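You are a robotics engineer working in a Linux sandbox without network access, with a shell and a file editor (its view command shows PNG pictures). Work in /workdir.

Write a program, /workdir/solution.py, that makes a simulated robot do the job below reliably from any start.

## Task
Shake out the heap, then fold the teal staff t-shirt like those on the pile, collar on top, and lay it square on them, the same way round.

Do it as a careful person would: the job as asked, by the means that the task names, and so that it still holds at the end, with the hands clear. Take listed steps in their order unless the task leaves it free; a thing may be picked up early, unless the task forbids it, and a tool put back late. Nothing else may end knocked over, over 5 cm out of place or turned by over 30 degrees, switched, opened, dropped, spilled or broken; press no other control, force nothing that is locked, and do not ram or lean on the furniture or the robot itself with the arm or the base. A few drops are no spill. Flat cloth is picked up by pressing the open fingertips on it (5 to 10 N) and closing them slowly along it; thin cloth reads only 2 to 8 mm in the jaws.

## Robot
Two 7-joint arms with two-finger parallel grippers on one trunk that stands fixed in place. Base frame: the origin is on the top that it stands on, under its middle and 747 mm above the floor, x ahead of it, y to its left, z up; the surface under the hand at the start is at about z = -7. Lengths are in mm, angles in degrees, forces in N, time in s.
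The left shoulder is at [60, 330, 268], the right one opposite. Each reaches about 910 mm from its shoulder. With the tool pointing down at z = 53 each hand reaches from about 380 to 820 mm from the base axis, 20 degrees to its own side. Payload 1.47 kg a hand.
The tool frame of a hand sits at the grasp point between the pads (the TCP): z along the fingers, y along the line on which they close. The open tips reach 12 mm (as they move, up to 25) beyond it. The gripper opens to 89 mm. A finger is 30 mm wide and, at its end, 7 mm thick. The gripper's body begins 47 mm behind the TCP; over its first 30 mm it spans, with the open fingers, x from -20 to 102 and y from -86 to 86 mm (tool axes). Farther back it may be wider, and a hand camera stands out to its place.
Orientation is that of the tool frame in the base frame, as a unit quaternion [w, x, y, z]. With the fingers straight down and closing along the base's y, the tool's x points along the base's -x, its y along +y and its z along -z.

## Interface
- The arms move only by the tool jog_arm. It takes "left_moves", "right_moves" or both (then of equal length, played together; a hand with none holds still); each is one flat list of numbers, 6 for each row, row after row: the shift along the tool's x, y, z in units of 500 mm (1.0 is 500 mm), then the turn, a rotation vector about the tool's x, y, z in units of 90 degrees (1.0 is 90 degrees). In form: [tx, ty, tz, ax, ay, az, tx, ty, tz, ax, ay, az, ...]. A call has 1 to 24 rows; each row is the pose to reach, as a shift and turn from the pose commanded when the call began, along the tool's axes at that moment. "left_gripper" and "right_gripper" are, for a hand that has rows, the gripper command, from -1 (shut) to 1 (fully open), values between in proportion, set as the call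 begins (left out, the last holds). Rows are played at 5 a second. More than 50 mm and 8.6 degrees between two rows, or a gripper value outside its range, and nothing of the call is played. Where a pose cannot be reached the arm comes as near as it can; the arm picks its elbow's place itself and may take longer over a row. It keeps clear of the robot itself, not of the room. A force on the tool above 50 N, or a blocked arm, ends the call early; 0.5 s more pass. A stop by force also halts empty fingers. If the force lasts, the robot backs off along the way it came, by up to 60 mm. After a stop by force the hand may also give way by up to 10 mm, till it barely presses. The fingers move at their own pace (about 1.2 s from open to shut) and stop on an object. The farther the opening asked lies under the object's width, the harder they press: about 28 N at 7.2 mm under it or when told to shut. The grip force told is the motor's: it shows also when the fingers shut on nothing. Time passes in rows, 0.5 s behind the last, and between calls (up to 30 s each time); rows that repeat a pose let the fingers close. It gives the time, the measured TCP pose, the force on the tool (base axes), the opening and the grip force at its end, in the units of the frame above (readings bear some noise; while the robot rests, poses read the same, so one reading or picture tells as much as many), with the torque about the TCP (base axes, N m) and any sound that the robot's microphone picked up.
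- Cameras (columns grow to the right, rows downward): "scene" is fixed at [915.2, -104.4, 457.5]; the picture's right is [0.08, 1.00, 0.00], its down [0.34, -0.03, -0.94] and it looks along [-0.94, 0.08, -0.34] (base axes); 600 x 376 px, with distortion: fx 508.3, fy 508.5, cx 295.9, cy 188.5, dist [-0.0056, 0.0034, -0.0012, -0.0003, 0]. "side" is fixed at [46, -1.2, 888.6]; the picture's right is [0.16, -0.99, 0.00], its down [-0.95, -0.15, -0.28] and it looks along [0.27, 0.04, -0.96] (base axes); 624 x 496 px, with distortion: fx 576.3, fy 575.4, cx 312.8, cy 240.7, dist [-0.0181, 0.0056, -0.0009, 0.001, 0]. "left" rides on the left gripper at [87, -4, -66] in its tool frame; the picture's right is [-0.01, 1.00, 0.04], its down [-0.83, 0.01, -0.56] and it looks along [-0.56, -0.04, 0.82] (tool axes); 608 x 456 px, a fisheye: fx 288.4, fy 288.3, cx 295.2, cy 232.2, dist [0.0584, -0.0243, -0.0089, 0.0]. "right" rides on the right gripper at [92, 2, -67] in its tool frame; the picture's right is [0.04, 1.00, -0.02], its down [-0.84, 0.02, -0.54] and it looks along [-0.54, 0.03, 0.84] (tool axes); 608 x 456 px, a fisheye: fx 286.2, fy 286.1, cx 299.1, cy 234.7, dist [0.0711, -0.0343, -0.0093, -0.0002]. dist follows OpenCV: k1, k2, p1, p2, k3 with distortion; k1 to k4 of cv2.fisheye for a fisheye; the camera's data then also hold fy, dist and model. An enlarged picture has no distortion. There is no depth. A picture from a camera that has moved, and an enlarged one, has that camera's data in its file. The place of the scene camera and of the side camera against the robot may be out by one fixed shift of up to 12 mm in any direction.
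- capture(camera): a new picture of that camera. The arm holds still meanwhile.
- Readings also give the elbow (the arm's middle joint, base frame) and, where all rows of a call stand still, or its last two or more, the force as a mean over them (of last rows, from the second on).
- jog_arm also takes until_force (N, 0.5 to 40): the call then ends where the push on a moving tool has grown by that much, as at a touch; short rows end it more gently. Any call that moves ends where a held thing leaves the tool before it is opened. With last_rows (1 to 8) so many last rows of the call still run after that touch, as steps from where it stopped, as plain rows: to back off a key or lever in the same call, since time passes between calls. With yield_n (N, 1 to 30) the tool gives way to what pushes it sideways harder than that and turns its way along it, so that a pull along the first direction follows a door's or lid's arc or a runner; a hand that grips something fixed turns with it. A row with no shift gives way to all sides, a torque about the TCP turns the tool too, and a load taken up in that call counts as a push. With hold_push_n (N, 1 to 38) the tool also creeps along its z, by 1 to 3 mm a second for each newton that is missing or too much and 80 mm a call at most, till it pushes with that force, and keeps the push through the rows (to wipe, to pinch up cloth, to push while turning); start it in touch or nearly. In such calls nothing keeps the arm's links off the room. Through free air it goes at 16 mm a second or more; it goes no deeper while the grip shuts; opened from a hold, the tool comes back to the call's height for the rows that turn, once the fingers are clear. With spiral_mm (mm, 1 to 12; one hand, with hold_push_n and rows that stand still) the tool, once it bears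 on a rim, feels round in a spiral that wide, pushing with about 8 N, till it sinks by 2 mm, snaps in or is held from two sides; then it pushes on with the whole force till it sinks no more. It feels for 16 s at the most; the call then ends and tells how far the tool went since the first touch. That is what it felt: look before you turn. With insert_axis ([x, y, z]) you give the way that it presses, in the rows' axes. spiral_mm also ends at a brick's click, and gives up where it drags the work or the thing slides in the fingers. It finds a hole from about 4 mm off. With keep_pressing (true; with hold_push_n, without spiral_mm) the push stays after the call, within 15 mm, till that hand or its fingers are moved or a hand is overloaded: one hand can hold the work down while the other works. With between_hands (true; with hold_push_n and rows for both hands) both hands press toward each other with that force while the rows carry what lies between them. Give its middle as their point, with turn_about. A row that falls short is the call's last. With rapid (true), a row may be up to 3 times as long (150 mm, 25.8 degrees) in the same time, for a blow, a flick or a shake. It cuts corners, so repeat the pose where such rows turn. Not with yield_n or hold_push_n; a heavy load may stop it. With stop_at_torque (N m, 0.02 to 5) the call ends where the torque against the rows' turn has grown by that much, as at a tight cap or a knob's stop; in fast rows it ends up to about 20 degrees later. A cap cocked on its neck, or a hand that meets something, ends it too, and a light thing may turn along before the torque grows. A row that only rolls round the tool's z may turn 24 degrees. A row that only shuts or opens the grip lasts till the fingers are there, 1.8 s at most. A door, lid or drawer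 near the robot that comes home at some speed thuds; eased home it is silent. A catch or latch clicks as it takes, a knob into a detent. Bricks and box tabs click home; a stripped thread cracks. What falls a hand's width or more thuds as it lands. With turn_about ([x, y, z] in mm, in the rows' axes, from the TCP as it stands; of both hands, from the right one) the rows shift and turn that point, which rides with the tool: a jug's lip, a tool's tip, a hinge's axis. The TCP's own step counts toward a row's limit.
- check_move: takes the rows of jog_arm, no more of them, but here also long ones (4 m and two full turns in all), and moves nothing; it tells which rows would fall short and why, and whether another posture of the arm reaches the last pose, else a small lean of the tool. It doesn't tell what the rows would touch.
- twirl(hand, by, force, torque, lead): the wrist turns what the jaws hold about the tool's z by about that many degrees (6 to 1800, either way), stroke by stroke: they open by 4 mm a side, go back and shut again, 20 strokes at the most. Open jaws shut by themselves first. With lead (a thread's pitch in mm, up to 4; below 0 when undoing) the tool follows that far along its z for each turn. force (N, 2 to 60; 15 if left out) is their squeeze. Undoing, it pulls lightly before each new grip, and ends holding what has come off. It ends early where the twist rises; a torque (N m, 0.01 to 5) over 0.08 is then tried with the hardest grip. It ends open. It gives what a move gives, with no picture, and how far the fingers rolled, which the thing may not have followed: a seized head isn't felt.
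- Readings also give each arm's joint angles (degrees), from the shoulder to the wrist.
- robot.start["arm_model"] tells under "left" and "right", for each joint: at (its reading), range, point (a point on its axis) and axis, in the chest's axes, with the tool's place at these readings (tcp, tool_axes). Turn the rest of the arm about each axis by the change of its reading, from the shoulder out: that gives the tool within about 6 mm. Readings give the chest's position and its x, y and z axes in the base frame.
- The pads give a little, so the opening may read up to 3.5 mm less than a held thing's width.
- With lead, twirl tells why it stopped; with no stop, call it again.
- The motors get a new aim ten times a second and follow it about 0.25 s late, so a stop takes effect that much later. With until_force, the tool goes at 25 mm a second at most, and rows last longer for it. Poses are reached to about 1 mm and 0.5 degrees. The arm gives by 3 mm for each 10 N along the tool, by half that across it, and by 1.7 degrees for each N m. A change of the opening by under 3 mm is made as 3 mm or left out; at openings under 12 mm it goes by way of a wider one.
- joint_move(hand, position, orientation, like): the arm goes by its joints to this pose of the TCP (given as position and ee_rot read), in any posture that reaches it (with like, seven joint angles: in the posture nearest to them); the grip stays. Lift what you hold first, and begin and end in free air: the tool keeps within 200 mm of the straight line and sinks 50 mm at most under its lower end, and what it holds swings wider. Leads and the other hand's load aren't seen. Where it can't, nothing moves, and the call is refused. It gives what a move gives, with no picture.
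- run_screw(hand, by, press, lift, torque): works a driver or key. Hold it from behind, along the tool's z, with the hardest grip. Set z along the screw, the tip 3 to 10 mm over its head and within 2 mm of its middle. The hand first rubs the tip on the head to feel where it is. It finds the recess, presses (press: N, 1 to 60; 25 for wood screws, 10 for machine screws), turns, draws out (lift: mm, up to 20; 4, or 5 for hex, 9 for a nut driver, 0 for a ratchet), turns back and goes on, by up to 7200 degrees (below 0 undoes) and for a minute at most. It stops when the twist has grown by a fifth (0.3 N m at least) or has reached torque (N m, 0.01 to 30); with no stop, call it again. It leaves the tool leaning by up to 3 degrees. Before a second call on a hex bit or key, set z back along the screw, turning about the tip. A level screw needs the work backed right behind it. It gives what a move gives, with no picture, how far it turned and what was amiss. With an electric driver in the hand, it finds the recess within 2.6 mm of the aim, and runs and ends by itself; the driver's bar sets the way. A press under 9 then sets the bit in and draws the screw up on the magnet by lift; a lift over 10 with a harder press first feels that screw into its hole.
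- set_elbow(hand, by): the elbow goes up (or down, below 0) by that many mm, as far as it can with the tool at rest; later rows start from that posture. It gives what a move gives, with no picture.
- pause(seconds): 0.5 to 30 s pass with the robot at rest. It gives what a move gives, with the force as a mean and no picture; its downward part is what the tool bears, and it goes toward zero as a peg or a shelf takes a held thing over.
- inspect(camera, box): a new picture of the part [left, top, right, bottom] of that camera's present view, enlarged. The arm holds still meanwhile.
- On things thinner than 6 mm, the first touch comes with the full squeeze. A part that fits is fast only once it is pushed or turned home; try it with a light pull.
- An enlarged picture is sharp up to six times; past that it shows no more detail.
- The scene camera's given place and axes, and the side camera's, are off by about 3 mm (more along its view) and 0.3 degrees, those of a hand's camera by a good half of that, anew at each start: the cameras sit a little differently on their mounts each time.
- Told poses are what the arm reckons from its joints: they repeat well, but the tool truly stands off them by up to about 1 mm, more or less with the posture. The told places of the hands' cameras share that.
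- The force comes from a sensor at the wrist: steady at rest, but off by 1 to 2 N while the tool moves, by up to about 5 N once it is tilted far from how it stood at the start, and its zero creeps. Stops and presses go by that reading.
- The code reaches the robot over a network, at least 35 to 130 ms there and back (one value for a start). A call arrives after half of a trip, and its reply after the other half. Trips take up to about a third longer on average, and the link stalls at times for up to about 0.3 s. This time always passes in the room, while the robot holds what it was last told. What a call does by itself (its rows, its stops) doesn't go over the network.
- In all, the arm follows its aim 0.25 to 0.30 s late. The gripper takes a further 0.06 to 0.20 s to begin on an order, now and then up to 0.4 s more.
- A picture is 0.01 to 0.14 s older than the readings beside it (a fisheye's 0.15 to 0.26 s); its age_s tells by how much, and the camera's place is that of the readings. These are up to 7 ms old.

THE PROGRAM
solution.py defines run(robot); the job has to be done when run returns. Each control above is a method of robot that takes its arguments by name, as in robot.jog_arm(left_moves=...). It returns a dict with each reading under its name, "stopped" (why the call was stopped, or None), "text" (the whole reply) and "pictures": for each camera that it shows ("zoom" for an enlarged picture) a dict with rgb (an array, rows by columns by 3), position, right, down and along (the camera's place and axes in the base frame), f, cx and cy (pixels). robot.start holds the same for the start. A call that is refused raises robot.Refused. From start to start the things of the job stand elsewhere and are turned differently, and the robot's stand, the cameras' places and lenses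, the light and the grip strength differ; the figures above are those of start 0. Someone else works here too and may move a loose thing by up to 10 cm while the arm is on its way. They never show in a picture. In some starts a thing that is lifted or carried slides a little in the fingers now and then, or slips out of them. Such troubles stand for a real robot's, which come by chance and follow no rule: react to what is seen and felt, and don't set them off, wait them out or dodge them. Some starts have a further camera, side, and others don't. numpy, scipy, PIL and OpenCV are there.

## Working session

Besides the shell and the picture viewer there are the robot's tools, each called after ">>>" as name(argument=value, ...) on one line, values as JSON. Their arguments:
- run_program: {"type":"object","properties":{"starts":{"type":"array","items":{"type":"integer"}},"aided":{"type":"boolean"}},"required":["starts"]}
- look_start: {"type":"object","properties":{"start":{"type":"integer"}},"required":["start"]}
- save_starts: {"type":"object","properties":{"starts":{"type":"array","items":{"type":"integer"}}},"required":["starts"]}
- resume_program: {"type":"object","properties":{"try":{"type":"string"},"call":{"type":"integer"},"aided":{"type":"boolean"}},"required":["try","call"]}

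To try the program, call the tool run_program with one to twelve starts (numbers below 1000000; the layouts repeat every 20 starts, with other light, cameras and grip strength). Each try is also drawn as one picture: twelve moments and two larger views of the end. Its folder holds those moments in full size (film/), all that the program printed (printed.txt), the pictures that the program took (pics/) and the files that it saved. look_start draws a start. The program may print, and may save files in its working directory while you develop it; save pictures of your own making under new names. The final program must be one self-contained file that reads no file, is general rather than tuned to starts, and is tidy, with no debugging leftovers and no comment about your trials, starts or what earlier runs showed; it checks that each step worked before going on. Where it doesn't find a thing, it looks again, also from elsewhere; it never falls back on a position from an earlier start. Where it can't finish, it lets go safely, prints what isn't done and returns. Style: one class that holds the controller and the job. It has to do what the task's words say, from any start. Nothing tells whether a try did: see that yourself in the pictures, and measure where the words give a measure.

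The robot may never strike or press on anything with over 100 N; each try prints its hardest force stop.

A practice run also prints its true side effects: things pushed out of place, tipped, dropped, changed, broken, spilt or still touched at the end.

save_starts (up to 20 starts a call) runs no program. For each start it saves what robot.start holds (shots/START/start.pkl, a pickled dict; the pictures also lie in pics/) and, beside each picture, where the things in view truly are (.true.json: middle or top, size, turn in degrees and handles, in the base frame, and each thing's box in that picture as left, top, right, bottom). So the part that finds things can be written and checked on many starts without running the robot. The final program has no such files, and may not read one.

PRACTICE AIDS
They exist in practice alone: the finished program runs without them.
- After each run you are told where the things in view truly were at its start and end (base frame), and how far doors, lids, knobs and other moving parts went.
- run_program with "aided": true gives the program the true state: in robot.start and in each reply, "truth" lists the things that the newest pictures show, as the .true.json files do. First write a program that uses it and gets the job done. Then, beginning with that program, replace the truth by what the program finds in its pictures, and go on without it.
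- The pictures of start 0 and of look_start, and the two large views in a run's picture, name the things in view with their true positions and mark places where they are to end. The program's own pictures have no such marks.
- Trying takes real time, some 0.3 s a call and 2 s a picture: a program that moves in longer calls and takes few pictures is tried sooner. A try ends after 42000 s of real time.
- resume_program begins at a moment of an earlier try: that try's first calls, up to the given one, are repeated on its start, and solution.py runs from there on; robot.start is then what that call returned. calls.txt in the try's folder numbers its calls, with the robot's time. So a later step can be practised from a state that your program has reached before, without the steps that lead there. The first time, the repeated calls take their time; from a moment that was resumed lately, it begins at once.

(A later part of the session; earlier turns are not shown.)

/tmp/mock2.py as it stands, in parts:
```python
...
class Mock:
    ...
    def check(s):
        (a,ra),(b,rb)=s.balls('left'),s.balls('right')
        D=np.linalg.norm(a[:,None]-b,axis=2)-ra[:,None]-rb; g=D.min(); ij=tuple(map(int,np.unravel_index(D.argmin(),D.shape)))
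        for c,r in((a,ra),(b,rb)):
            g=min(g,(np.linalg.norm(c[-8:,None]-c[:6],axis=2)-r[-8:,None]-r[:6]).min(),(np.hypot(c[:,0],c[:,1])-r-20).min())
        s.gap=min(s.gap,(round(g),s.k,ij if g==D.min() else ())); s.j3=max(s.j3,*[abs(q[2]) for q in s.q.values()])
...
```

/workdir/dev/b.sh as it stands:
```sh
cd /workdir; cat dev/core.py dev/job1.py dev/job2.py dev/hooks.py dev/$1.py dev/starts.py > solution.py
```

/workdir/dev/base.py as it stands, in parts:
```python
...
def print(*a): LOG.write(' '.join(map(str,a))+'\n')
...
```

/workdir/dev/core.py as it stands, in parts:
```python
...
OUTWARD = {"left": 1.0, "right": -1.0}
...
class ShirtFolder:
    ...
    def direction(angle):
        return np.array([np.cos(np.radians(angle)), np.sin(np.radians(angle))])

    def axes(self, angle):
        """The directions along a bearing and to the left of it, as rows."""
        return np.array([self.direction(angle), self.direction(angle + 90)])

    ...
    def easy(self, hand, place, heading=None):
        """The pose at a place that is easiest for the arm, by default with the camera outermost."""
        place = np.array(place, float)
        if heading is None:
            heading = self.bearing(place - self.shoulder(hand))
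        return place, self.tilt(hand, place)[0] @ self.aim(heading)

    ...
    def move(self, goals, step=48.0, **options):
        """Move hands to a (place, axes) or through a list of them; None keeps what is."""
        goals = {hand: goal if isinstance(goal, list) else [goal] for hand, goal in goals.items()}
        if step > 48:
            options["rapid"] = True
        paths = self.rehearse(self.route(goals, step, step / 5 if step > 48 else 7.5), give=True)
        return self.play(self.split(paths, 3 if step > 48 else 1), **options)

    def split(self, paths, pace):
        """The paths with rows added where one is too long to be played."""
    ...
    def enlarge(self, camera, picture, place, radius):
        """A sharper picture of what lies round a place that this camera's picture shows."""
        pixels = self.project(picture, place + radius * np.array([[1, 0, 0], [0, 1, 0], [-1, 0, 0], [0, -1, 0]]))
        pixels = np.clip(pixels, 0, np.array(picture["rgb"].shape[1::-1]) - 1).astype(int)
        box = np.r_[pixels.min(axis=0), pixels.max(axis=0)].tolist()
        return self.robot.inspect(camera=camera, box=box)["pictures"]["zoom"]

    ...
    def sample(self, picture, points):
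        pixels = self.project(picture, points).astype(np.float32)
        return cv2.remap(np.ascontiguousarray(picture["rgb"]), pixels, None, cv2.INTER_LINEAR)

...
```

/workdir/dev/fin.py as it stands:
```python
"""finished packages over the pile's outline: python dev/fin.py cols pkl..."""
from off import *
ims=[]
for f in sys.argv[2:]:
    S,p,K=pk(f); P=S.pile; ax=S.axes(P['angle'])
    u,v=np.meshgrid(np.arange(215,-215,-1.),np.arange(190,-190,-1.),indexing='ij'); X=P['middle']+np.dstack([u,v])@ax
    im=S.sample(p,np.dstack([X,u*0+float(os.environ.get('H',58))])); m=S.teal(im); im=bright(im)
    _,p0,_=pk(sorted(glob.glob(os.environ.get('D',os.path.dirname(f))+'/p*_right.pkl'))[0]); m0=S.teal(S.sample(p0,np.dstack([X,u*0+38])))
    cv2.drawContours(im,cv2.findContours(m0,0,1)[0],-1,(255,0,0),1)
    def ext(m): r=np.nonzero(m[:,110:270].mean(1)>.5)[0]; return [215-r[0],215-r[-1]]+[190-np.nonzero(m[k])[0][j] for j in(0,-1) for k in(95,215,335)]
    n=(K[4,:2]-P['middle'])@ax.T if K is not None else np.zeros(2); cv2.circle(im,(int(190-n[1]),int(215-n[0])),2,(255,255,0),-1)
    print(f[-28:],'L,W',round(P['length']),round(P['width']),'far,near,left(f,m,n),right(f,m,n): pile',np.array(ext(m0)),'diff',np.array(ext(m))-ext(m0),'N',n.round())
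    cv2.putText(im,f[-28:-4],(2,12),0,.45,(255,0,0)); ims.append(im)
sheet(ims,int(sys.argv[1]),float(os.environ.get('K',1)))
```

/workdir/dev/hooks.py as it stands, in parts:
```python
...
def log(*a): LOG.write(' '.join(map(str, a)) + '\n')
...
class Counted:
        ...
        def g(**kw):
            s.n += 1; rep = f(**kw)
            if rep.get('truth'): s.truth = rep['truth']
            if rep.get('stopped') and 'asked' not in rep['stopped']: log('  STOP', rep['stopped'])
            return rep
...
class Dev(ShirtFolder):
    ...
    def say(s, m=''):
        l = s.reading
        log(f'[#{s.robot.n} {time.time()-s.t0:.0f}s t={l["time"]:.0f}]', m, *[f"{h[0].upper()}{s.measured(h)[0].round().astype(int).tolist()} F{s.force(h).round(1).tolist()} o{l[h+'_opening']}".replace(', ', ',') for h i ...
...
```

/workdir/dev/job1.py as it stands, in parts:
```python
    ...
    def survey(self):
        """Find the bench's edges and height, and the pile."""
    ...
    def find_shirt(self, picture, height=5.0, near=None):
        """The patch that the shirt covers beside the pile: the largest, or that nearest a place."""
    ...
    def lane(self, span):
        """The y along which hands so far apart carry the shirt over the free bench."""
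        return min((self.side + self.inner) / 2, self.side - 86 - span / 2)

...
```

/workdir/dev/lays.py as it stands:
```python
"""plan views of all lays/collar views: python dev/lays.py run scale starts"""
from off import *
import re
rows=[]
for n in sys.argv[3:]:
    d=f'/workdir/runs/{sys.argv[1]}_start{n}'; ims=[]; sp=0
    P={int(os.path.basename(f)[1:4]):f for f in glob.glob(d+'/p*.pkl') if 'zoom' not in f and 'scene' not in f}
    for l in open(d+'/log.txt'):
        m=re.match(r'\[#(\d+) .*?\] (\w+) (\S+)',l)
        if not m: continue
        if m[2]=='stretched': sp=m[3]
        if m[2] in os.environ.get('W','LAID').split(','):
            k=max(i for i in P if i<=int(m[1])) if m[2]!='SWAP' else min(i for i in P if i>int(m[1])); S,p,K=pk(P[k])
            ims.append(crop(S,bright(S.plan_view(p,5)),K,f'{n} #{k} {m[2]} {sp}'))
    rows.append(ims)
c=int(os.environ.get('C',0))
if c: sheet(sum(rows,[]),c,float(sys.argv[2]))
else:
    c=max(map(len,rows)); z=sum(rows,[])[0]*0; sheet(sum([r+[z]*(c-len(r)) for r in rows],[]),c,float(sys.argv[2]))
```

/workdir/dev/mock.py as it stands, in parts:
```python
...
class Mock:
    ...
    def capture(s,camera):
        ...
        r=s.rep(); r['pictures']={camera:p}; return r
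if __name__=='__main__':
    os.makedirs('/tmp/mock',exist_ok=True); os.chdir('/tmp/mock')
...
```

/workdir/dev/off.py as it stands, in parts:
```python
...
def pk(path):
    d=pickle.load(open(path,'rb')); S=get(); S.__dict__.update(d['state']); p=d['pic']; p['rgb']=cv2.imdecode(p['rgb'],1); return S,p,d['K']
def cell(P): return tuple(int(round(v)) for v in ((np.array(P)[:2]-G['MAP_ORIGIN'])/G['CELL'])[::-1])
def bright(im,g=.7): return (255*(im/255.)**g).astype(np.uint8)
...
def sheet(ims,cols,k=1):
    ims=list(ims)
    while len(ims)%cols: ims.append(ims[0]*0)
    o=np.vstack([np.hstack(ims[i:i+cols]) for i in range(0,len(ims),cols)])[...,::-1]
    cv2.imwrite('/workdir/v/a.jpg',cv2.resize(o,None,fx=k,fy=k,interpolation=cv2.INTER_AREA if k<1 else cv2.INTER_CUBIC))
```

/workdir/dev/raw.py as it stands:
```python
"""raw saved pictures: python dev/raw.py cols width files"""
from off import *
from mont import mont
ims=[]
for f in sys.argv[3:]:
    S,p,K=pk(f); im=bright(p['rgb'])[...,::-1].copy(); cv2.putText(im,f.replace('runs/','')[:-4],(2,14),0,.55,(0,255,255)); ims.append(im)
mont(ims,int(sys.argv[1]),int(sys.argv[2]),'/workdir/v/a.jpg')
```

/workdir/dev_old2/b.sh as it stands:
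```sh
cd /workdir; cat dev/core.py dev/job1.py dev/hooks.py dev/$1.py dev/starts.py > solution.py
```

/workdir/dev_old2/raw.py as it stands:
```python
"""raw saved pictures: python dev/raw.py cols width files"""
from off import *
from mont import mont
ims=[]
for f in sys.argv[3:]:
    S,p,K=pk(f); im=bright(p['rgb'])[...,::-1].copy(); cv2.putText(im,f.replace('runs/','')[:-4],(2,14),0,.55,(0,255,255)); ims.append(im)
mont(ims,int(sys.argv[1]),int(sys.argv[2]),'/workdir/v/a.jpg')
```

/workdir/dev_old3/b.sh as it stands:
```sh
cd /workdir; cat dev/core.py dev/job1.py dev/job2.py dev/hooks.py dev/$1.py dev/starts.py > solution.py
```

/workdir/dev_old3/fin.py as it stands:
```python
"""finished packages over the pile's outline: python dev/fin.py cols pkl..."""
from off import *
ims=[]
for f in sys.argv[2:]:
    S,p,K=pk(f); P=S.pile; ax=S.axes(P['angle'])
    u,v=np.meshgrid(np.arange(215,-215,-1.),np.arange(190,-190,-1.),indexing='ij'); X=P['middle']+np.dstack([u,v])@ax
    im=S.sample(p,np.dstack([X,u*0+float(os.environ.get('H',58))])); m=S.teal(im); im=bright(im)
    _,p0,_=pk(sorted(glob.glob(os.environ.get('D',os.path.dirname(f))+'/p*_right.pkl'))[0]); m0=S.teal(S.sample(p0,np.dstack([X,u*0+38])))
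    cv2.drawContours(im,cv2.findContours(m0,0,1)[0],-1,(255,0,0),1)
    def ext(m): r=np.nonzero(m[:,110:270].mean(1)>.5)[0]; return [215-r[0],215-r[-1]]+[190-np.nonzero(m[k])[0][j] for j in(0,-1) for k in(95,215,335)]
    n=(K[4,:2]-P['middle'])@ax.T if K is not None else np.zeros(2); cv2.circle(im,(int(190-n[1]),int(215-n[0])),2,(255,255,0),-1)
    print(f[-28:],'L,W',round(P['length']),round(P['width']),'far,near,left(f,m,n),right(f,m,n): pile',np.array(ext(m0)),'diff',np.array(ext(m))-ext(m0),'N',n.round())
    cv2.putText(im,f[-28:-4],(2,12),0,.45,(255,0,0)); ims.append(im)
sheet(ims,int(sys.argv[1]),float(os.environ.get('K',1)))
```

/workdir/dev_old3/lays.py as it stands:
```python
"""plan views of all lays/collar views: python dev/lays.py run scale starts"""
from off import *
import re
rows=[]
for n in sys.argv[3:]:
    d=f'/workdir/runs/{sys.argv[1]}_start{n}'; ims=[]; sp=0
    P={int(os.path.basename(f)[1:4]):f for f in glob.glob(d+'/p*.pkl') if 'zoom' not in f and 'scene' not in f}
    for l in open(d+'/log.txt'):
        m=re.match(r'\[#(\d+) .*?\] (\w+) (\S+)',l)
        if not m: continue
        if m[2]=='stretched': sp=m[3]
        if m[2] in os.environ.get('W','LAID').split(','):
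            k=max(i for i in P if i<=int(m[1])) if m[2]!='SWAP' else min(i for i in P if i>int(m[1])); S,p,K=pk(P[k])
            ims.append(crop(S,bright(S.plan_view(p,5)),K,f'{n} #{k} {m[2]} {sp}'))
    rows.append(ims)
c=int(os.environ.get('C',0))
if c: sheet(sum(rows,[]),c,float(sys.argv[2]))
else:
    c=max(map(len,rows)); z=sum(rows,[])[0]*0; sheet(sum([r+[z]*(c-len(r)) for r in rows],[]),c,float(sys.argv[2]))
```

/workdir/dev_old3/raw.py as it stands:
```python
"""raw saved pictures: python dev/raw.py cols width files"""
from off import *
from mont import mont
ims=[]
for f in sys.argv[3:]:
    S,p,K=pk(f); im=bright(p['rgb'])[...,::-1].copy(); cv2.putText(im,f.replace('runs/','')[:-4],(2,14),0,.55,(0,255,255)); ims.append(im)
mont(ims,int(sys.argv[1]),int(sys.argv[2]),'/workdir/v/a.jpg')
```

View /workdir/v/a.jpg

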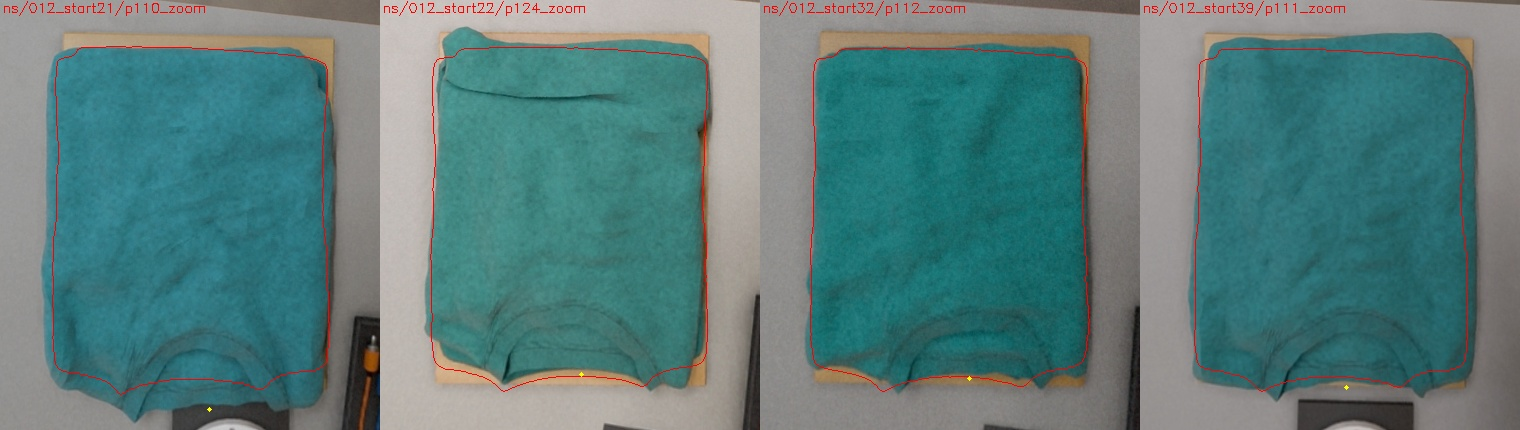

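```bash
cd /workdir && cp -r dev dev_old3
grep -B1 "COLLAR" runs/012_start{21,22,32,39}/log.txt | grep HHSSN | cut -c1-150 | awk 'NR%2==1'; cat > dev/hemtest.py <<'E'
from off import *
import re
def all_lays(runs):
    for d in sorted(sum([glob.glob(f'/workdir/runs/{r}_start*') for r in runs],[])):
        P={int(os.path.basename(f)[1:4]):f for f in glob.glob(d+'/p*.pkl') if 'zoom' not in f and 'scene' not in f}; sp=0
        for l in open(d+'/log.txt'):
            m=re.match(r'\[#(\d+) .*?\] (\w+) (\S+)',l)
            if m and m[2]=='stretched': sp=m[3]
            if m and m[2]=='LAID':
                k=max(i for i in P if i<=int(m[1])); yield (d.split('/')[-1].replace('_start','/')+f' #{k} {sp}',)+pk(P[k])
if __name__=='__main__':
  R=[]
  for name,S,p,K in all_lays(['011','012']):
    m=S.find_shirt(p,near=[400,S.lane(600)]); c=np.argwhere(m)*2.+G['MAP_ORIGIN']; best=(0,)
    for a in np.arange(-24,25,2.):
        u,v=S.axes(a)@c.T; far=np.percentile(u,99); s=(u>far-100)&(u<far); lo,hi=np.percentile(v[s],[.5,99.5]); best=max(best,(s.sum()*4/100,a,hi-lo,far))
    ss=abs(K[0,1]-K[1,1])>300 and min(K[:2,0])>max(K[2:4,0])-10
    R.append((round(best[0]),name,ss,'a',best[1],'w',round(best[2]),'far',round(best[3]),'fill',round(best[0]/best[2],2)))
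  for r in sorted(R)[::-1][:42]: print(*r)
  print(len(R),sum(r[2] for r in R))
E
cd dev; python hemtest.py
```

```text
runs/012_start21/log.txt-   HHSSN [[272,21,314],[264,476,309],[522,532,14],[469,9,1],[635,285,-61]] 0.51 351
runs/012_start22/log.txt-   HHSSN [[275,40,320],[273,498,319],[502,516,0],[450,51,0],[629,267,-68]] 0.49 351
runs/012_start32/log.txt-   HHSSN [[259,39,301],[255,506,306],[486,540,3],[469,50,-1],[619,276,-54]] 0.49 353
runs/012_start39/log.txt-   HHSSN [[261,-98,312],[261,388,332],[469,424,0],[479,-91,0],[633,178,-44]] 0.51 344
499 012/28 #44 543 False a 10.0 w 548 far 395 fill 0.91
476 012/27 #35 667 False a -4.0 w 722 far 263 fill 0.66
467 012/35 #66 604 True a 10.0 w 469 far 569 fill 1.0
466 012/22 #57 631 True a -2.0 w 468 far 583 fill 1.0
466 011/12 #45 659 True a 2.0 w 466 far 494 fill 1.0
465 011/4 #37 682 True a -2.0 w 482 far 543 fill 0.96
464 012/28 #89 571 True a 2.0 w 464 far 539 fill 1.0
461 011/3 #54 607 True a -2.0 w 458 far 537 fill 1.01
459 012/39 #44 591 True a 4.0 w 458 far 567 fill 1.0
458 012/32 #45 670 True a 4.0 w 466 far 577 fill 0.98
458 012/23 #56 623 True a 2.0 w 468 far 576 fill 0.98
454 012/21 #45 575 True a 2.0 w 452 far 577 fill 1.0
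452 011/8 #67 467 True a 10.0 w 548 far 402 fill 0.82
451 012/25 #51 589 True a 6.0 w 472 far 624 fill 0.95
451 012/24 #67 610 True a 2.0 w 464 far 573 fill 0.97
449 012/23 #45 554 False a 24.0 w 522 far 550 fill 0.86
446 011/8 #34 623 False a 24.0 w 558 far 457 fill 0.8
445 012/32 #35 682 False a 22.0 w 544 far 584 fill 0.82
443 012/20 #84 610 False a 2.0 w 542 far 496 fill 0.82
442 011/5 #44 528 False a 10.0 w 530 far 379 fill 0.83
436 012/28 #34 682 False a 24.0 w 620 far 496 fill 0.7
436 012/25 #82 576 True a -2.0 w 450 far 562 fill 0.97
435 011/4 #46 450 False a 14.0 w 483 far 357 fill 0.9
434 012/20 #46 585 True a 2.0 w 440 far 575 fill 0.99
428 012/39 #34 682 False a 24.0 w 485 far 466 fill 0.88
428 011/19 #44 472 True a -2.0 w 439 far 386 fill 0.98
421 012/27 #93 588 True a 10.0 w 444 far 608 fill 0.95
421 011/12 #34 682 False a 8.0 w 467 far 556 fill 0.9
417 012/23 #87 682 True a 2.0 w 435 far 557 fill 0.96
401 012/20 #97 443 True a -4.0 w 430 far 612 fill 0.93
399 012/36 #76 682 True a -2.0 w 417 far 557 fill 0.96
399 012/35 #56 682 False a 14.0 w 463 far 617 fill 0.86
396 012/25 #61 626 False a -24.0 w 467 far 388 fill 0.85
391 012/20 #36 682 False a 10.0 w 454 far 534 fill 0.86
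390 012/24 #57 682 False a 14.0 w 464 far 608 fill 0.84
390 012/22 #46 540 False a 24.0 w 537 far 604 fill 0.73
389 012/25 #41 682 False a 24.0 w 457 far 590 fill 0.85
387 012/23 #77 602 False a 24.0 w 454 far 525 fill 0.85
386 012/35 #45 545 False a -24.0 w 515 far 427 fill 0.75
381 012/28 #79 682 False a -12.0 w 443 far 479 fill 0.86
381 012/24 #46 532 False a -18.0 w 470 far 415 fill 0.81
379 012/35 #92 377 False a -18.0 w 465 far 507 fill 0.82
73 21
```

```bash
cd /workdir && grep -oE "^\[#[0-9]+ [0-9]+s t=[0-9]+\] \w+" runs/012_start39/log.txt | tr '\n' ' '; python dev/raw.py 4 470 runs/012_start39/p075_right.pkl runs/012_start39/p079_right.pkl runs/012_start39/p083_right.pkl runs/012_start39/p082_scene.pkl runs/012_start32/p076_right.pkl runs/012_start32/p080_right.pkl runs/012_start32/p075_scene.pkl runs/012_start32/p079_scene.pkl
```

```text
[#10 132s t=22] pinched [#13 390s t=30] length [#17 633s t=40] pinched [#21 900s t=51] length [#25 1364s t=61] pinched [#27 1846s t=70] stretched [#34 2541s t=83] LAID [#36 2823s t=92] pinched [#38 3055s t=99] stretched [#44 3413s t=112] LAID [#48 3697s t=124] pinched [#50 3877s t=130] stretched [#55 4039s t=138] COLLAR [#59 4243s t=148] HALVED [#61 4367s t=155] pinched [#64 4542s t=162] UP [#69 4812s t=172] COLLAR [#70 4813s t=172] TURNED [#72 5020s t=179] pinched [#76 5271s t=184] HANGS [#80 5492s t=188] BENT [#84 5705s t=193] DOWN [#90 5804s t=200] END [#96 5860s t=208] pat [#98 5918s t=210] pat [#100 5979s t=214] pat [#102 6047s t=217] pat [#104 6096s t=220] pat [#109 6129s t=223] PATTED 
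```

View /workdir/v/a.jpg

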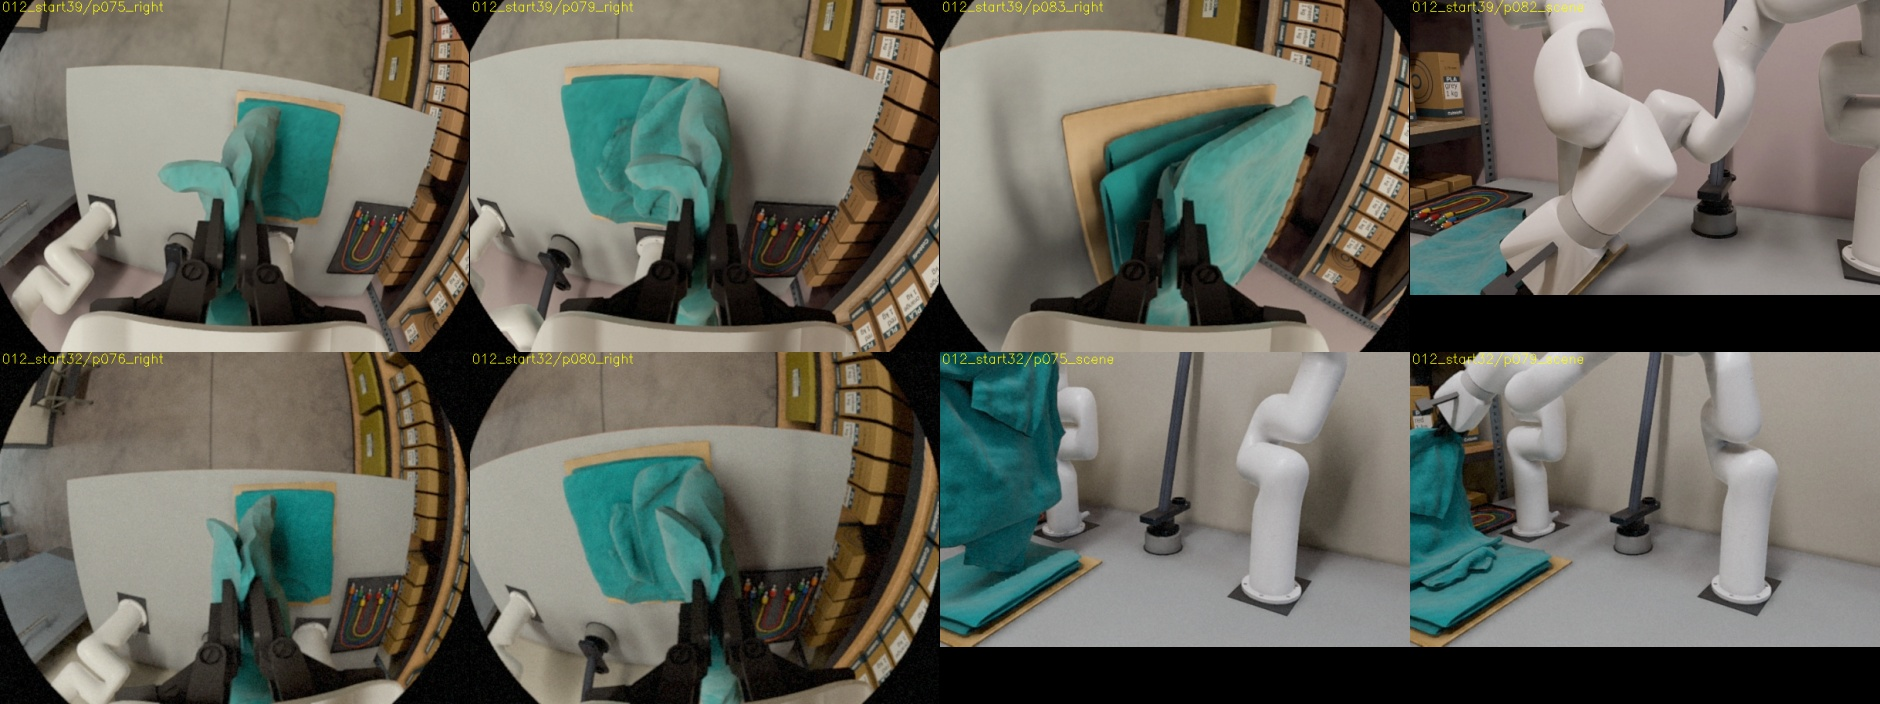

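```bash
cd /workdir && cat > dev/e8.py <<'E'
    def job(s):
        s.survey(); P = s.pile; ax = s.axes(P['angle']); neck = P['middle'] - ax[0] * 163
        for hand, v in (('right', -170), ('left', 260)):
            p = neck + np.array([200, v]) @ ax
            s.move({hand: s.easy(hand, np.r_[p, 520], 60 * OUTWARD[hand])}, step=80, grip={hand: 0})
            pic = s.capture(hand); s.enlarge(hand, pic, np.r_[neck + ax[0] * 40, 45], 115); s.enlarge(hand, pic, np.r_[neck + ax[0] * 285, 45], 115); s.say(hand)
def run(robot):
    s = Dev(robot)
    try: s.job()
    except Exception as e: log([(f.name, f.lineno) for f in traceback.extract_tb(e.__traceback__)]); s.say(repr(e))
E
sh dev/b.sh e8; python dev/mock.py 0 1 2 4 5 6 7 8 9 10 11 13 | cut -c1-90
```

```text
0 t 17 gap (188, 12, ()) j3 21 | [#15 1s t=17] left
1 t 16 gap (186, 12, ()) j3 21 | [#15 1s t=16] left
2 t 16 gap (196, 12, ()) j3 25 | [#15 1s t=16] left
4 t 16 gap (192, 12, ()) j3 23 | [#15 1s t=16] left
5 t 16 gap (216, 12, ()) j3 18 | [#15 1s t=16] left
6 t 16 gap (208, 12, ()) j3 20 | [#15 1s t=16] left
7 t 16 gap (220, 12, ()) j3 17 | [#15 1s t=16] left
8 t 16 gap (183, 7, ()) j3 24 | [#15 1s t=16] left
9 t 16 gap (149, 12, ()) j3 29 | [#15 1s t=16] left
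10 t 16 gap (214, 12, ()) j3 17 | [#15 1s t=16] left
11 t 16 gap (209, 12, ()) j3 19 | [#15 1s t=16] left
13 t 16 gap (203, 12, ()) j3 22 | [#15 1s t=16] left
```

>>> run_program(starts=[40,41,42,44,45,46,47,49], aided=true)

```text
start 40: the program ran to its end; ended at 22 s after 15 calls; force stops 0; side effects: none; picture: runs/013_start40/film.png
truly, at the start (base frame, mm): teal staff t-shirt middle [278.0, -43.0, 32.0], its own corners (two of the hem, then the upper outer ends) [[282.0, 49.0, -5.0], [319.0, -49.0, -5.0], [163.0, 23.0, 7.0], [355.0, 30.0, -6.0]], the middle of its top edge [271.0, -162.0, -2.0], 13% lying open; folded teal t-shirt middle [374.0, -372.0, 29.0]; folded teal t-shirt middle [379.0, -379.0, 11.0]; shirt board middle [378.0, -377.0, -3.0], turned 76.0 degrees
truly, at the end (base frame, mm): teal staff t-shirt middle [278.0, -43.0, 32.0], its own corners (two of the hem, then the upper outer ends) [[282.0, 49.0, -5.0], [319.0, -49.0, -5.0], [163.0, 23.0, 7.0], [355.0, 30.0, -6.0]], the middle of its top edge [271.0, -162.0, -2.0], 13% lying open

start 41: the program ran to its end; ended at 22 s after 15 calls; force stops 0; side effects: none; picture: runs/013_start41/film.png
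truly, at the start (base frame, mm): teal staff t-shirt middle [302.0, 123.0, 33.0], its own corners (two of the hem, then the upper outer ends) [[229.0, 224.0, -2.0], [227.0, 165.0, 18.0], [182.0, 204.0, 6.0], [370.0, 174.0, -6.0]], the middle of its top edge [260.0, 6.0, -2.0], 14% lying open; folded teal t-shirt middle [345.0, -284.0, 29.0]; folded teal t-shirt middle [352.0, -290.0, 10.0]; shirt board middle [350.0, -288.0, -3.0], turned 89.0 degrees
truly, at the end (base frame, mm): teal staff t-shirt middle [302.0, 123.0, 33.0], its own corners (two of the hem, then the upper outer ends) [[229.0, 224.0, -2.0], [227.0, 165.0, 18.0], [182.0, 204.0, 6.0], [370.0, 174.0, -6.0]], the middle of its top edge [260.0, 6.0, -2.0], 14% lying open

start 42: the program ran to its end; ended at 20 s after 15 calls; force stops 0; side effects: none; picture: runs/013_start42/film.png
truly, at the start (base frame, mm): teal staff t-shirt middle [282.0, 173.0, 43.0], its own corners (two of the hem, then the upper outer ends) [[268.0, 266.0, 3.0], [301.0, 164.0, 1.0], [152.0, 246.0, 11.0], [337.0, 246.0, 1.0]], the middle of its top edge [257.0, 62.0, 4.0], 12% lying open; folded teal t-shirt middle [368.0, -188.0, 36.0]; folded teal t-shirt middle [375.0, -193.0, 17.0]; shirt board middle [373.0, -191.0, 4.0], turned 99.0 degrees
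truly, at the end (base frame, mm): teal staff t-shirt middle [282.0, 173.0, 43.0], its own corners (two of the hem, then the upper outer ends) [[268.0, 266.0, 3.0], [301.0, 164.0, 1.0], [152.0, 246.0, 11.0], [337.0, 246.0, 1.0]], the middle of its top edge [257.0, 62.0, 4.0], 12% lying open

start 44: the program ran to its end; ended at 21 s after 15 calls; force stops 0; side effects: none; picture: runs/013_start44/film.png
truly, at the start (base frame, mm): teal staff t-shirt middle [300.0, 123.0, 35.0], its own corners (two of the hem, then the upper outer ends) [[297.0, 217.0, -5.0], [318.0, 111.0, -7.0], [179.0, 209.0, 3.0], [363.0, 189.0, -8.0]], the middle of its top edge [263.0, 15.0, -4.0], 12% lying open; folded teal t-shirt middle [337.0, -216.0, 27.0]; folded teal t-shirt middle [343.0, -222.0, 8.0]; shirt board middle [341.0, -220.0, -5.0], turned 88.0 degrees
truly, at the end (base frame, mm): teal staff t-shirt middle [300.0, 123.0, 35.0], its own corners (two of the hem, then the upper outer ends) [[297.0, 217.0, -5.0], [318.0, 111.0, -7.0], [179.0, 209.0, 3.0], [363.0, 189.0, -8.0]], the middle of its top edge [263.0, 15.0, -4.0], 12% lying open

start 45: the program ran to its end; ended at 21 s after 15 calls; force stops 0; side effects: none; picture: runs/013_start45/film.png
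truly, at the start (base frame, mm): teal staff t-shirt middle [263.0, 171.0, 36.0], its own corners (two of the hem, then the upper outer ends) [[272.0, 268.0, 0.0], [310.0, 161.0, 0.0], [158.0, 235.0, 12.0], [352.0, 233.0, -1.0]], the middle of its top edge [261.0, 44.0, 3.0], 14% lying open; folded teal t-shirt middle [356.0, -216.0, 35.0]; folded teal t-shirt middle [362.0, -222.0, 16.0]; shirt board middle [361.0, -220.0, 2.0], turned 84.0 degrees
truly, at the end (base frame, mm): teal staff t-shirt middle [263.0, 171.0, 36.0], its own corners (two of the hem, then the upper outer ends) [[272.0, 268.0, 0.0], [310.0, 161.0, 0.0], [158.0, 235.0, 12.0], [352.0, 233.0, -1.0]], the middle of its top edge [261.0, 44.0, 3.0], 14% lying open

start 46: the program ran to its end; ended at 21 s after 15 calls; force stops 0; side effects: none; picture: runs/013_start46/film.png
truly, at the start (base frame, mm): teal staff t-shirt middle [288.0, 114.0, 37.0], its own corners (two of the hem, then the upper outer ends) [[286.0, 208.0, -3.0], [305.0, 102.0, -5.0], [168.0, 203.0, 5.0], [352.0, 178.0, -5.0]], the middle of its top edge [249.0, 7.0, -2.0], 12% lying open; folded teal t-shirt middle [362.0, -224.0, 30.0]; folded teal t-shirt middle [368.0, -230.0, 11.0]; shirt board middle [367.0, -228.0, -2.0], turned 88.0 degrees
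truly, at the end (base frame, mm): teal staff t-shirt middle [288.0, 114.0, 37.0], its own corners (two of the hem, then the upper outer ends) [[286.0, 208.0, -3.0], [305.0, 102.0, -5.0], [168.0, 203.0, 5.0], [352.0, 178.0, -5.0]], the middle of its top edge [249.0, 7.0, -2.0], 12% lying open

start 47: the program ran to its end; ended at 21 s after 15 calls; force stops 0; side effects: none; picture: runs/013_start47/film.png
truly, at the start (base frame, mm): teal staff t-shirt middle [248.0, 117.0, 42.0], its own corners (two of the hem, then the upper outer ends) [[252.0, 23.0, 2.0], [230.0, 128.0, 0.0], [369.0, 31.0, 10.0], [186.0, 51.0, -1.0]], the middle of its top edge [285.0, 224.0, 3.0], 12% lying open; folded teal t-shirt middle [362.0, -194.0, 34.0]; folded teal t-shirt middle [368.0, -200.0, 15.0]; shirt board middle [366.0, -198.0, 2.0], turned 87.0 degrees
truly, at the end (base frame, mm): teal staff t-shirt middle [248.0, 117.0, 42.0], its own corners (two of the hem, then the upper outer ends) [[252.0, 23.0, 2.0], [230.0, 128.0, 0.0], [369.0, 31.0, 10.0], [186.0, 51.0, -1.0]], the middle of its top edge [285.0, 224.0, 3.0], 12% lying open

start 49: the program ran to its end; ended at 21 s after 15 calls; force stops 0; side effects: none; picture: runs/013_start49/film.png
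truly, at the start (base frame, mm): teal staff t-shirt middle [240.0, -63.0, 42.0], its own corners (two of the hem, then the upper outer ends) [[251.0, -156.0, 2.0], [222.0, -53.0, 0.0], [368.0, -139.0, 10.0], [183.0, -133.0, -1.0]], the middle of its top edge [268.0, 48.0, 3.0], 12% lying open; folded teal t-shirt middle [389.0, -449.0, 34.0]; folded teal t-shirt middle [396.0, -454.0, 15.0]; shirt board middle [394.0, -453.0, 2.0], turned 95.0 degrees
truly, at the end (base frame, mm): teal staff t-shirt middle [240.0, -63.0, 42.0], its own corners (two of the hem, then the upper outer ends) [[251.0, -156.0, 2.0], [222.0, -53.0, 0.0], [368.0, -139.0, 10.0], [183.0, -133.0, -1.0]], the middle of its top edge [268.0, 48.0, 3.0], 12% lying open
```

```bash
cd /workdir/dev && cat > /tmp/t3.py <<'E'
import sys; sys.path.insert(0,'/workdir/dev')
from off import *
from scipy import ndimage
def seam(S,p,neck,angle,bow,depths,sa=3,sc=1.6,show=None):
    v=np.arange(-48.,49)[:,None]; d=np.arange(10,115,.6)-bow*(v/48)**2
    P=neck+np.dstack([-d,v+0*d])@np.c_[S.axes(angle),[0,0]]
    im=S.sample(p,P); g=np.log(im.sum(2)+10.)
    r=ndimage.gaussian_filter(g,(sa,sc),order=(0,2)); r=np.clip(r/(1.48*np.median(abs(r))+1e-9),-1,5)
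    k=(d[48]>depths[0])&(d[48]<depths[1]); r2=r[:,k]; t=r2[0]*0
    for row in r2: t=np.maximum(t,ndimage.maximum_filter1d(t,3)-.3)+row
    if show is not None: show+= [np.hstack([np.clip(im*(170/np.median(im[...,1])),0,255),np.dstack([(r+1)*42]*3)]).astype(np.uint8)]
    return round(t.max()/len(r2),1)
ims=[]
for sa,sc in((3,1.6),(4,2.2),(3,3)):
  print(sa,sc)
  R=[]
  for d in sorted(glob.glob('/workdir/runs/013_*')):
    F=sorted(glob.glob(d+'/p*zoom.pkl'))
    for i in(0,2):
        S,p,K=pk(F[i]); P=S.pile; a=P['angle']+180; n=np.r_[P['middle']+163*S.direction(a),42]; _,p2,_=pk(F[i+1]); n2=np.r_[P['middle']-35*S.direction(a),45]
        R.append([seam(S,p,n,a,15,(52,100),sa,sc,ims if sc==1.6 else None),seam(S,p,n,a,4,(14,36),sa,sc),seam(S,p2,n2,a,15,(52,100),sa,sc)])
  print(np.array(R).T)
sheet(ims,4,1.3)
E
python /tmp/t3.py
```

```text
3 1.6
[[ 1.7  1.7  1.8  1.6  1.9  1.6  1.9  1.5  1.6  1.4  1.8  1.6  1.7  1.4  2.   1.3]
 [ 1.7  1.2  0.2  1.1  1.5  2.2  0.3 -0.   0.5  1.5  1.2  1.1  0.3  0.   1.3  0.2]
 [ 0.4  0.3 -0.1  0.2 -0.1  0.6 -0.1 -0.1 -0.1 -0.3 -0.1  0.1  0.  -0.  -0.   0.4]]
4 2.2
[[2.6 2.6 2.8 2.5 2.6 2.1 2.9 2.9 2.6 2.5 2.8 2.3 2.8 2.8 2.6 2.5]
 [3.4 2.3 1.3 2.3 2.8 3.1 1.5 0.4 1.9 3.2 2.8 2.1 1.5 0.4 2.6 0.6]
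 [1.2 0.9 0.7 1.  0.7 1.1 0.7 0.6 0.8 0.6 0.8 0.9 0.9 0.7 0.8 1. ]]
3 3
[[2.  2.1 2.1 2.1 2.1 1.8 2.2 2.3 2.1 2.  2.2 2.  2.2 2.1 1.9 2.1]
 [2.5 1.8 1.2 1.9 2.1 2.5 1.3 0.1 1.6 2.4 2.1 1.8 1.4 0.4 1.9 0.3]
 [0.7 0.5 0.4 0.7 0.4 0.4 0.4 0.4 0.5 0.4 0.4 0.5 0.5 0.5 0.5 0.4]]
```

View /workdir/v/a.jpg

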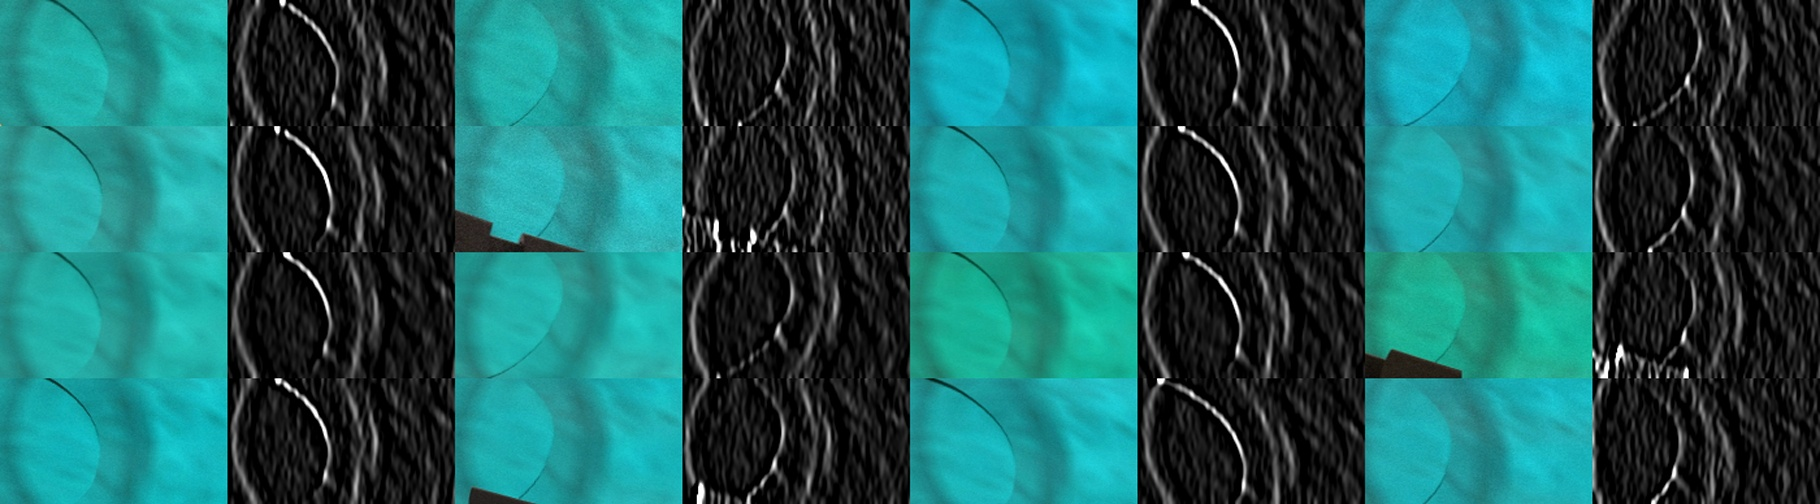

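```bash
cd /workdir/dev && cat > /tmp/t3.py <<'E'
import sys; sys.path.insert(0,'/workdir/dev')
from off import *
from scipy import ndimage
def seam(S,p,P,sa,sc,pen,show=None):
    im=S.sample(p,P); g=np.log(im[...,1:].sum(2)+10.)
    r=ndimage.gaussian_filter(g-g.mean(),(sa,sc),order=(0,2),truncate=6); r=np.clip(r/(1.48*np.median(abs(r))+1e-9),-1,5)
    T=[r[0]]
    for row in r[1:]: t=T[-1]; T.append(np.max([t,ndimage.maximum_filter1d(t,3)-pen,ndimage.maximum_filter1d(t,5)-3*pen],0)+row)
    path=[T[-1].argmax()]
    for t in T[-2::-1]: lo=max(path[-1]-2,0); path.append(lo+t[lo:path[-1]+3].argmax())
    path=path[::-1]
    if show is not None:
        o=np.dstack([(r+1)*42]*3); o[np.arange(len(r)),path]=(255,0,0); show+= [cv2.resize(np.hstack([np.clip(im*(170/np.median(im[...,1])),0,255),o]).astype(np.uint8),(300,170))]
    return round(T[-1].max()/len(r),1),P[np.arange(len(r)),path]
def polar(S,neck,angle,half):
    t=np.radians(np.arange(-half,half+.1,1))[:,None]; r=np.arange(45,112,.6)
    return neck+np.dstack([-r*np.cos(t),1.12*r*np.sin(t)])@np.c_[S.axes(angle),[0,0]]
ims=[]
Z=[('012_start39',111,180),('012_start21',110,180),('012_start22',124,185),('012_start32',112,185)]
L=[('012_start35',82,0),('012_start21',68,160),('012_start22',81,160),('012_start32',70,160),('012_start39',69,160),('012_start25',41,60),('011_start3',68,0),('011_start19',58,0),('011_start12',60,0),('012_start24',57,50)]
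for sa,sc,pen in((2,1.6,.2),(2.5,2.2,.2),(3,3,.2),(4,2.2,.2)):
  R=[]
  for r,n,a in Z+L:
    S,p,K=pk(glob.glob(f'/workdir/runs/{r}/p{n:03d}*.pkl')[0]); N=np.r_[K[4,:2],max(K[4,2],0)+4]
    sc2,c=seam(S,p,polar(S,N+np.r_[15*S.direction(a+90),0],a,80),sa,sc,pen,ims if sa==2.5 else None); v=(c[:,:2]-N[:2])@S.direction(a+90)
    R.append([seam(S,p,polar(S,N,a,45),sa,sc,pen)[0],seam(S,p,polar(S,N-np.r_[90*S.direction(a),0],a,45),sa,sc,pen)[0],sc2,(v[:20].mean()+v[-20:].mean())/2])
  print(sa,sc); print(np.array(R).T)
sheet(ims,5,1)
E
python /tmp/t3.py
```

```text
2 1.6
[[ 4.1  4.4  4.   3.6  4.   3.8  2.8  3.8  2.9  3.4  1.7  1.7  1.8  1.8]
 [ 1.8  1.8  1.9  1.5  3.   2.1  1.5  2.5  1.9  2.2  1.9  2.   1.8  2.1]
 [ 4.2  3.8  3.6  3.4  3.7  4.   2.5  3.8  2.7  3.3  1.8  1.8  2.   1.7]
 [ 3.4 11.2 -9.7  2.2 10.  12.  -0.2  3.9  5.3  2.6  4.7 15.  22.6 13.9]]
2.5 2.2
[[ 3.8  4.3  3.9  3.8  4.   3.8  2.9  3.9  3.   3.4  1.6  1.7  1.8  1.8]
 [ 1.8  1.7  1.8  1.5  3.   2.   1.5  2.5  1.9  2.2  1.8  1.9  1.7  2.1]
 [ 4.   3.7  3.4  3.6  3.8  4.1  2.6  3.9  2.8  3.2  1.8  1.6  2.1  1.6]
 [16.3 11.7 -9.5  2.3  9.8 11.7 -0.5  3.7  5.3  2.6  9.3 13.7 22.7 21.1]]
3 3
[[ 3.5  3.9  3.7  3.6  3.9  3.8  3.1  4.   3.   3.3  1.5  1.8  2.1  1.8]
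 [ 2.   1.7  1.7  1.7  2.9  1.8  1.5  2.6  1.8  2.1  1.7  1.7  1.7  2.2]
 [ 3.9  3.6  3.1  3.6  3.9  4.1  2.8  4.   2.9  3.2  1.9  1.4  2.2  1.6]
 [16.4 11.8 -9.5  2.4  9.5 11.5 -0.6  3.7  5.2  2.6  9.4  5.9 22.7 13.8]]
4 2.2
[[ 4.1  4.3  3.9  4.   4.3  4.   3.1  4.2  3.1  3.5  1.7  1.8  2.   1.9]
 [ 2.   1.8  1.8  1.7  3.1  2.1  1.6  2.8  2.1  2.4  1.9  2.   1.7  2.2]
 [ 4.2  3.7  3.1  3.7  4.1  4.3  2.7  4.3  2.9  3.3  2.   1.7  2.4  1.7]
 [16.4 11.5 -9.7  2.2  9.9 11.7 -0.7  3.9  5.3  2.6  9.2  5.8 22.8 21.1]]
```

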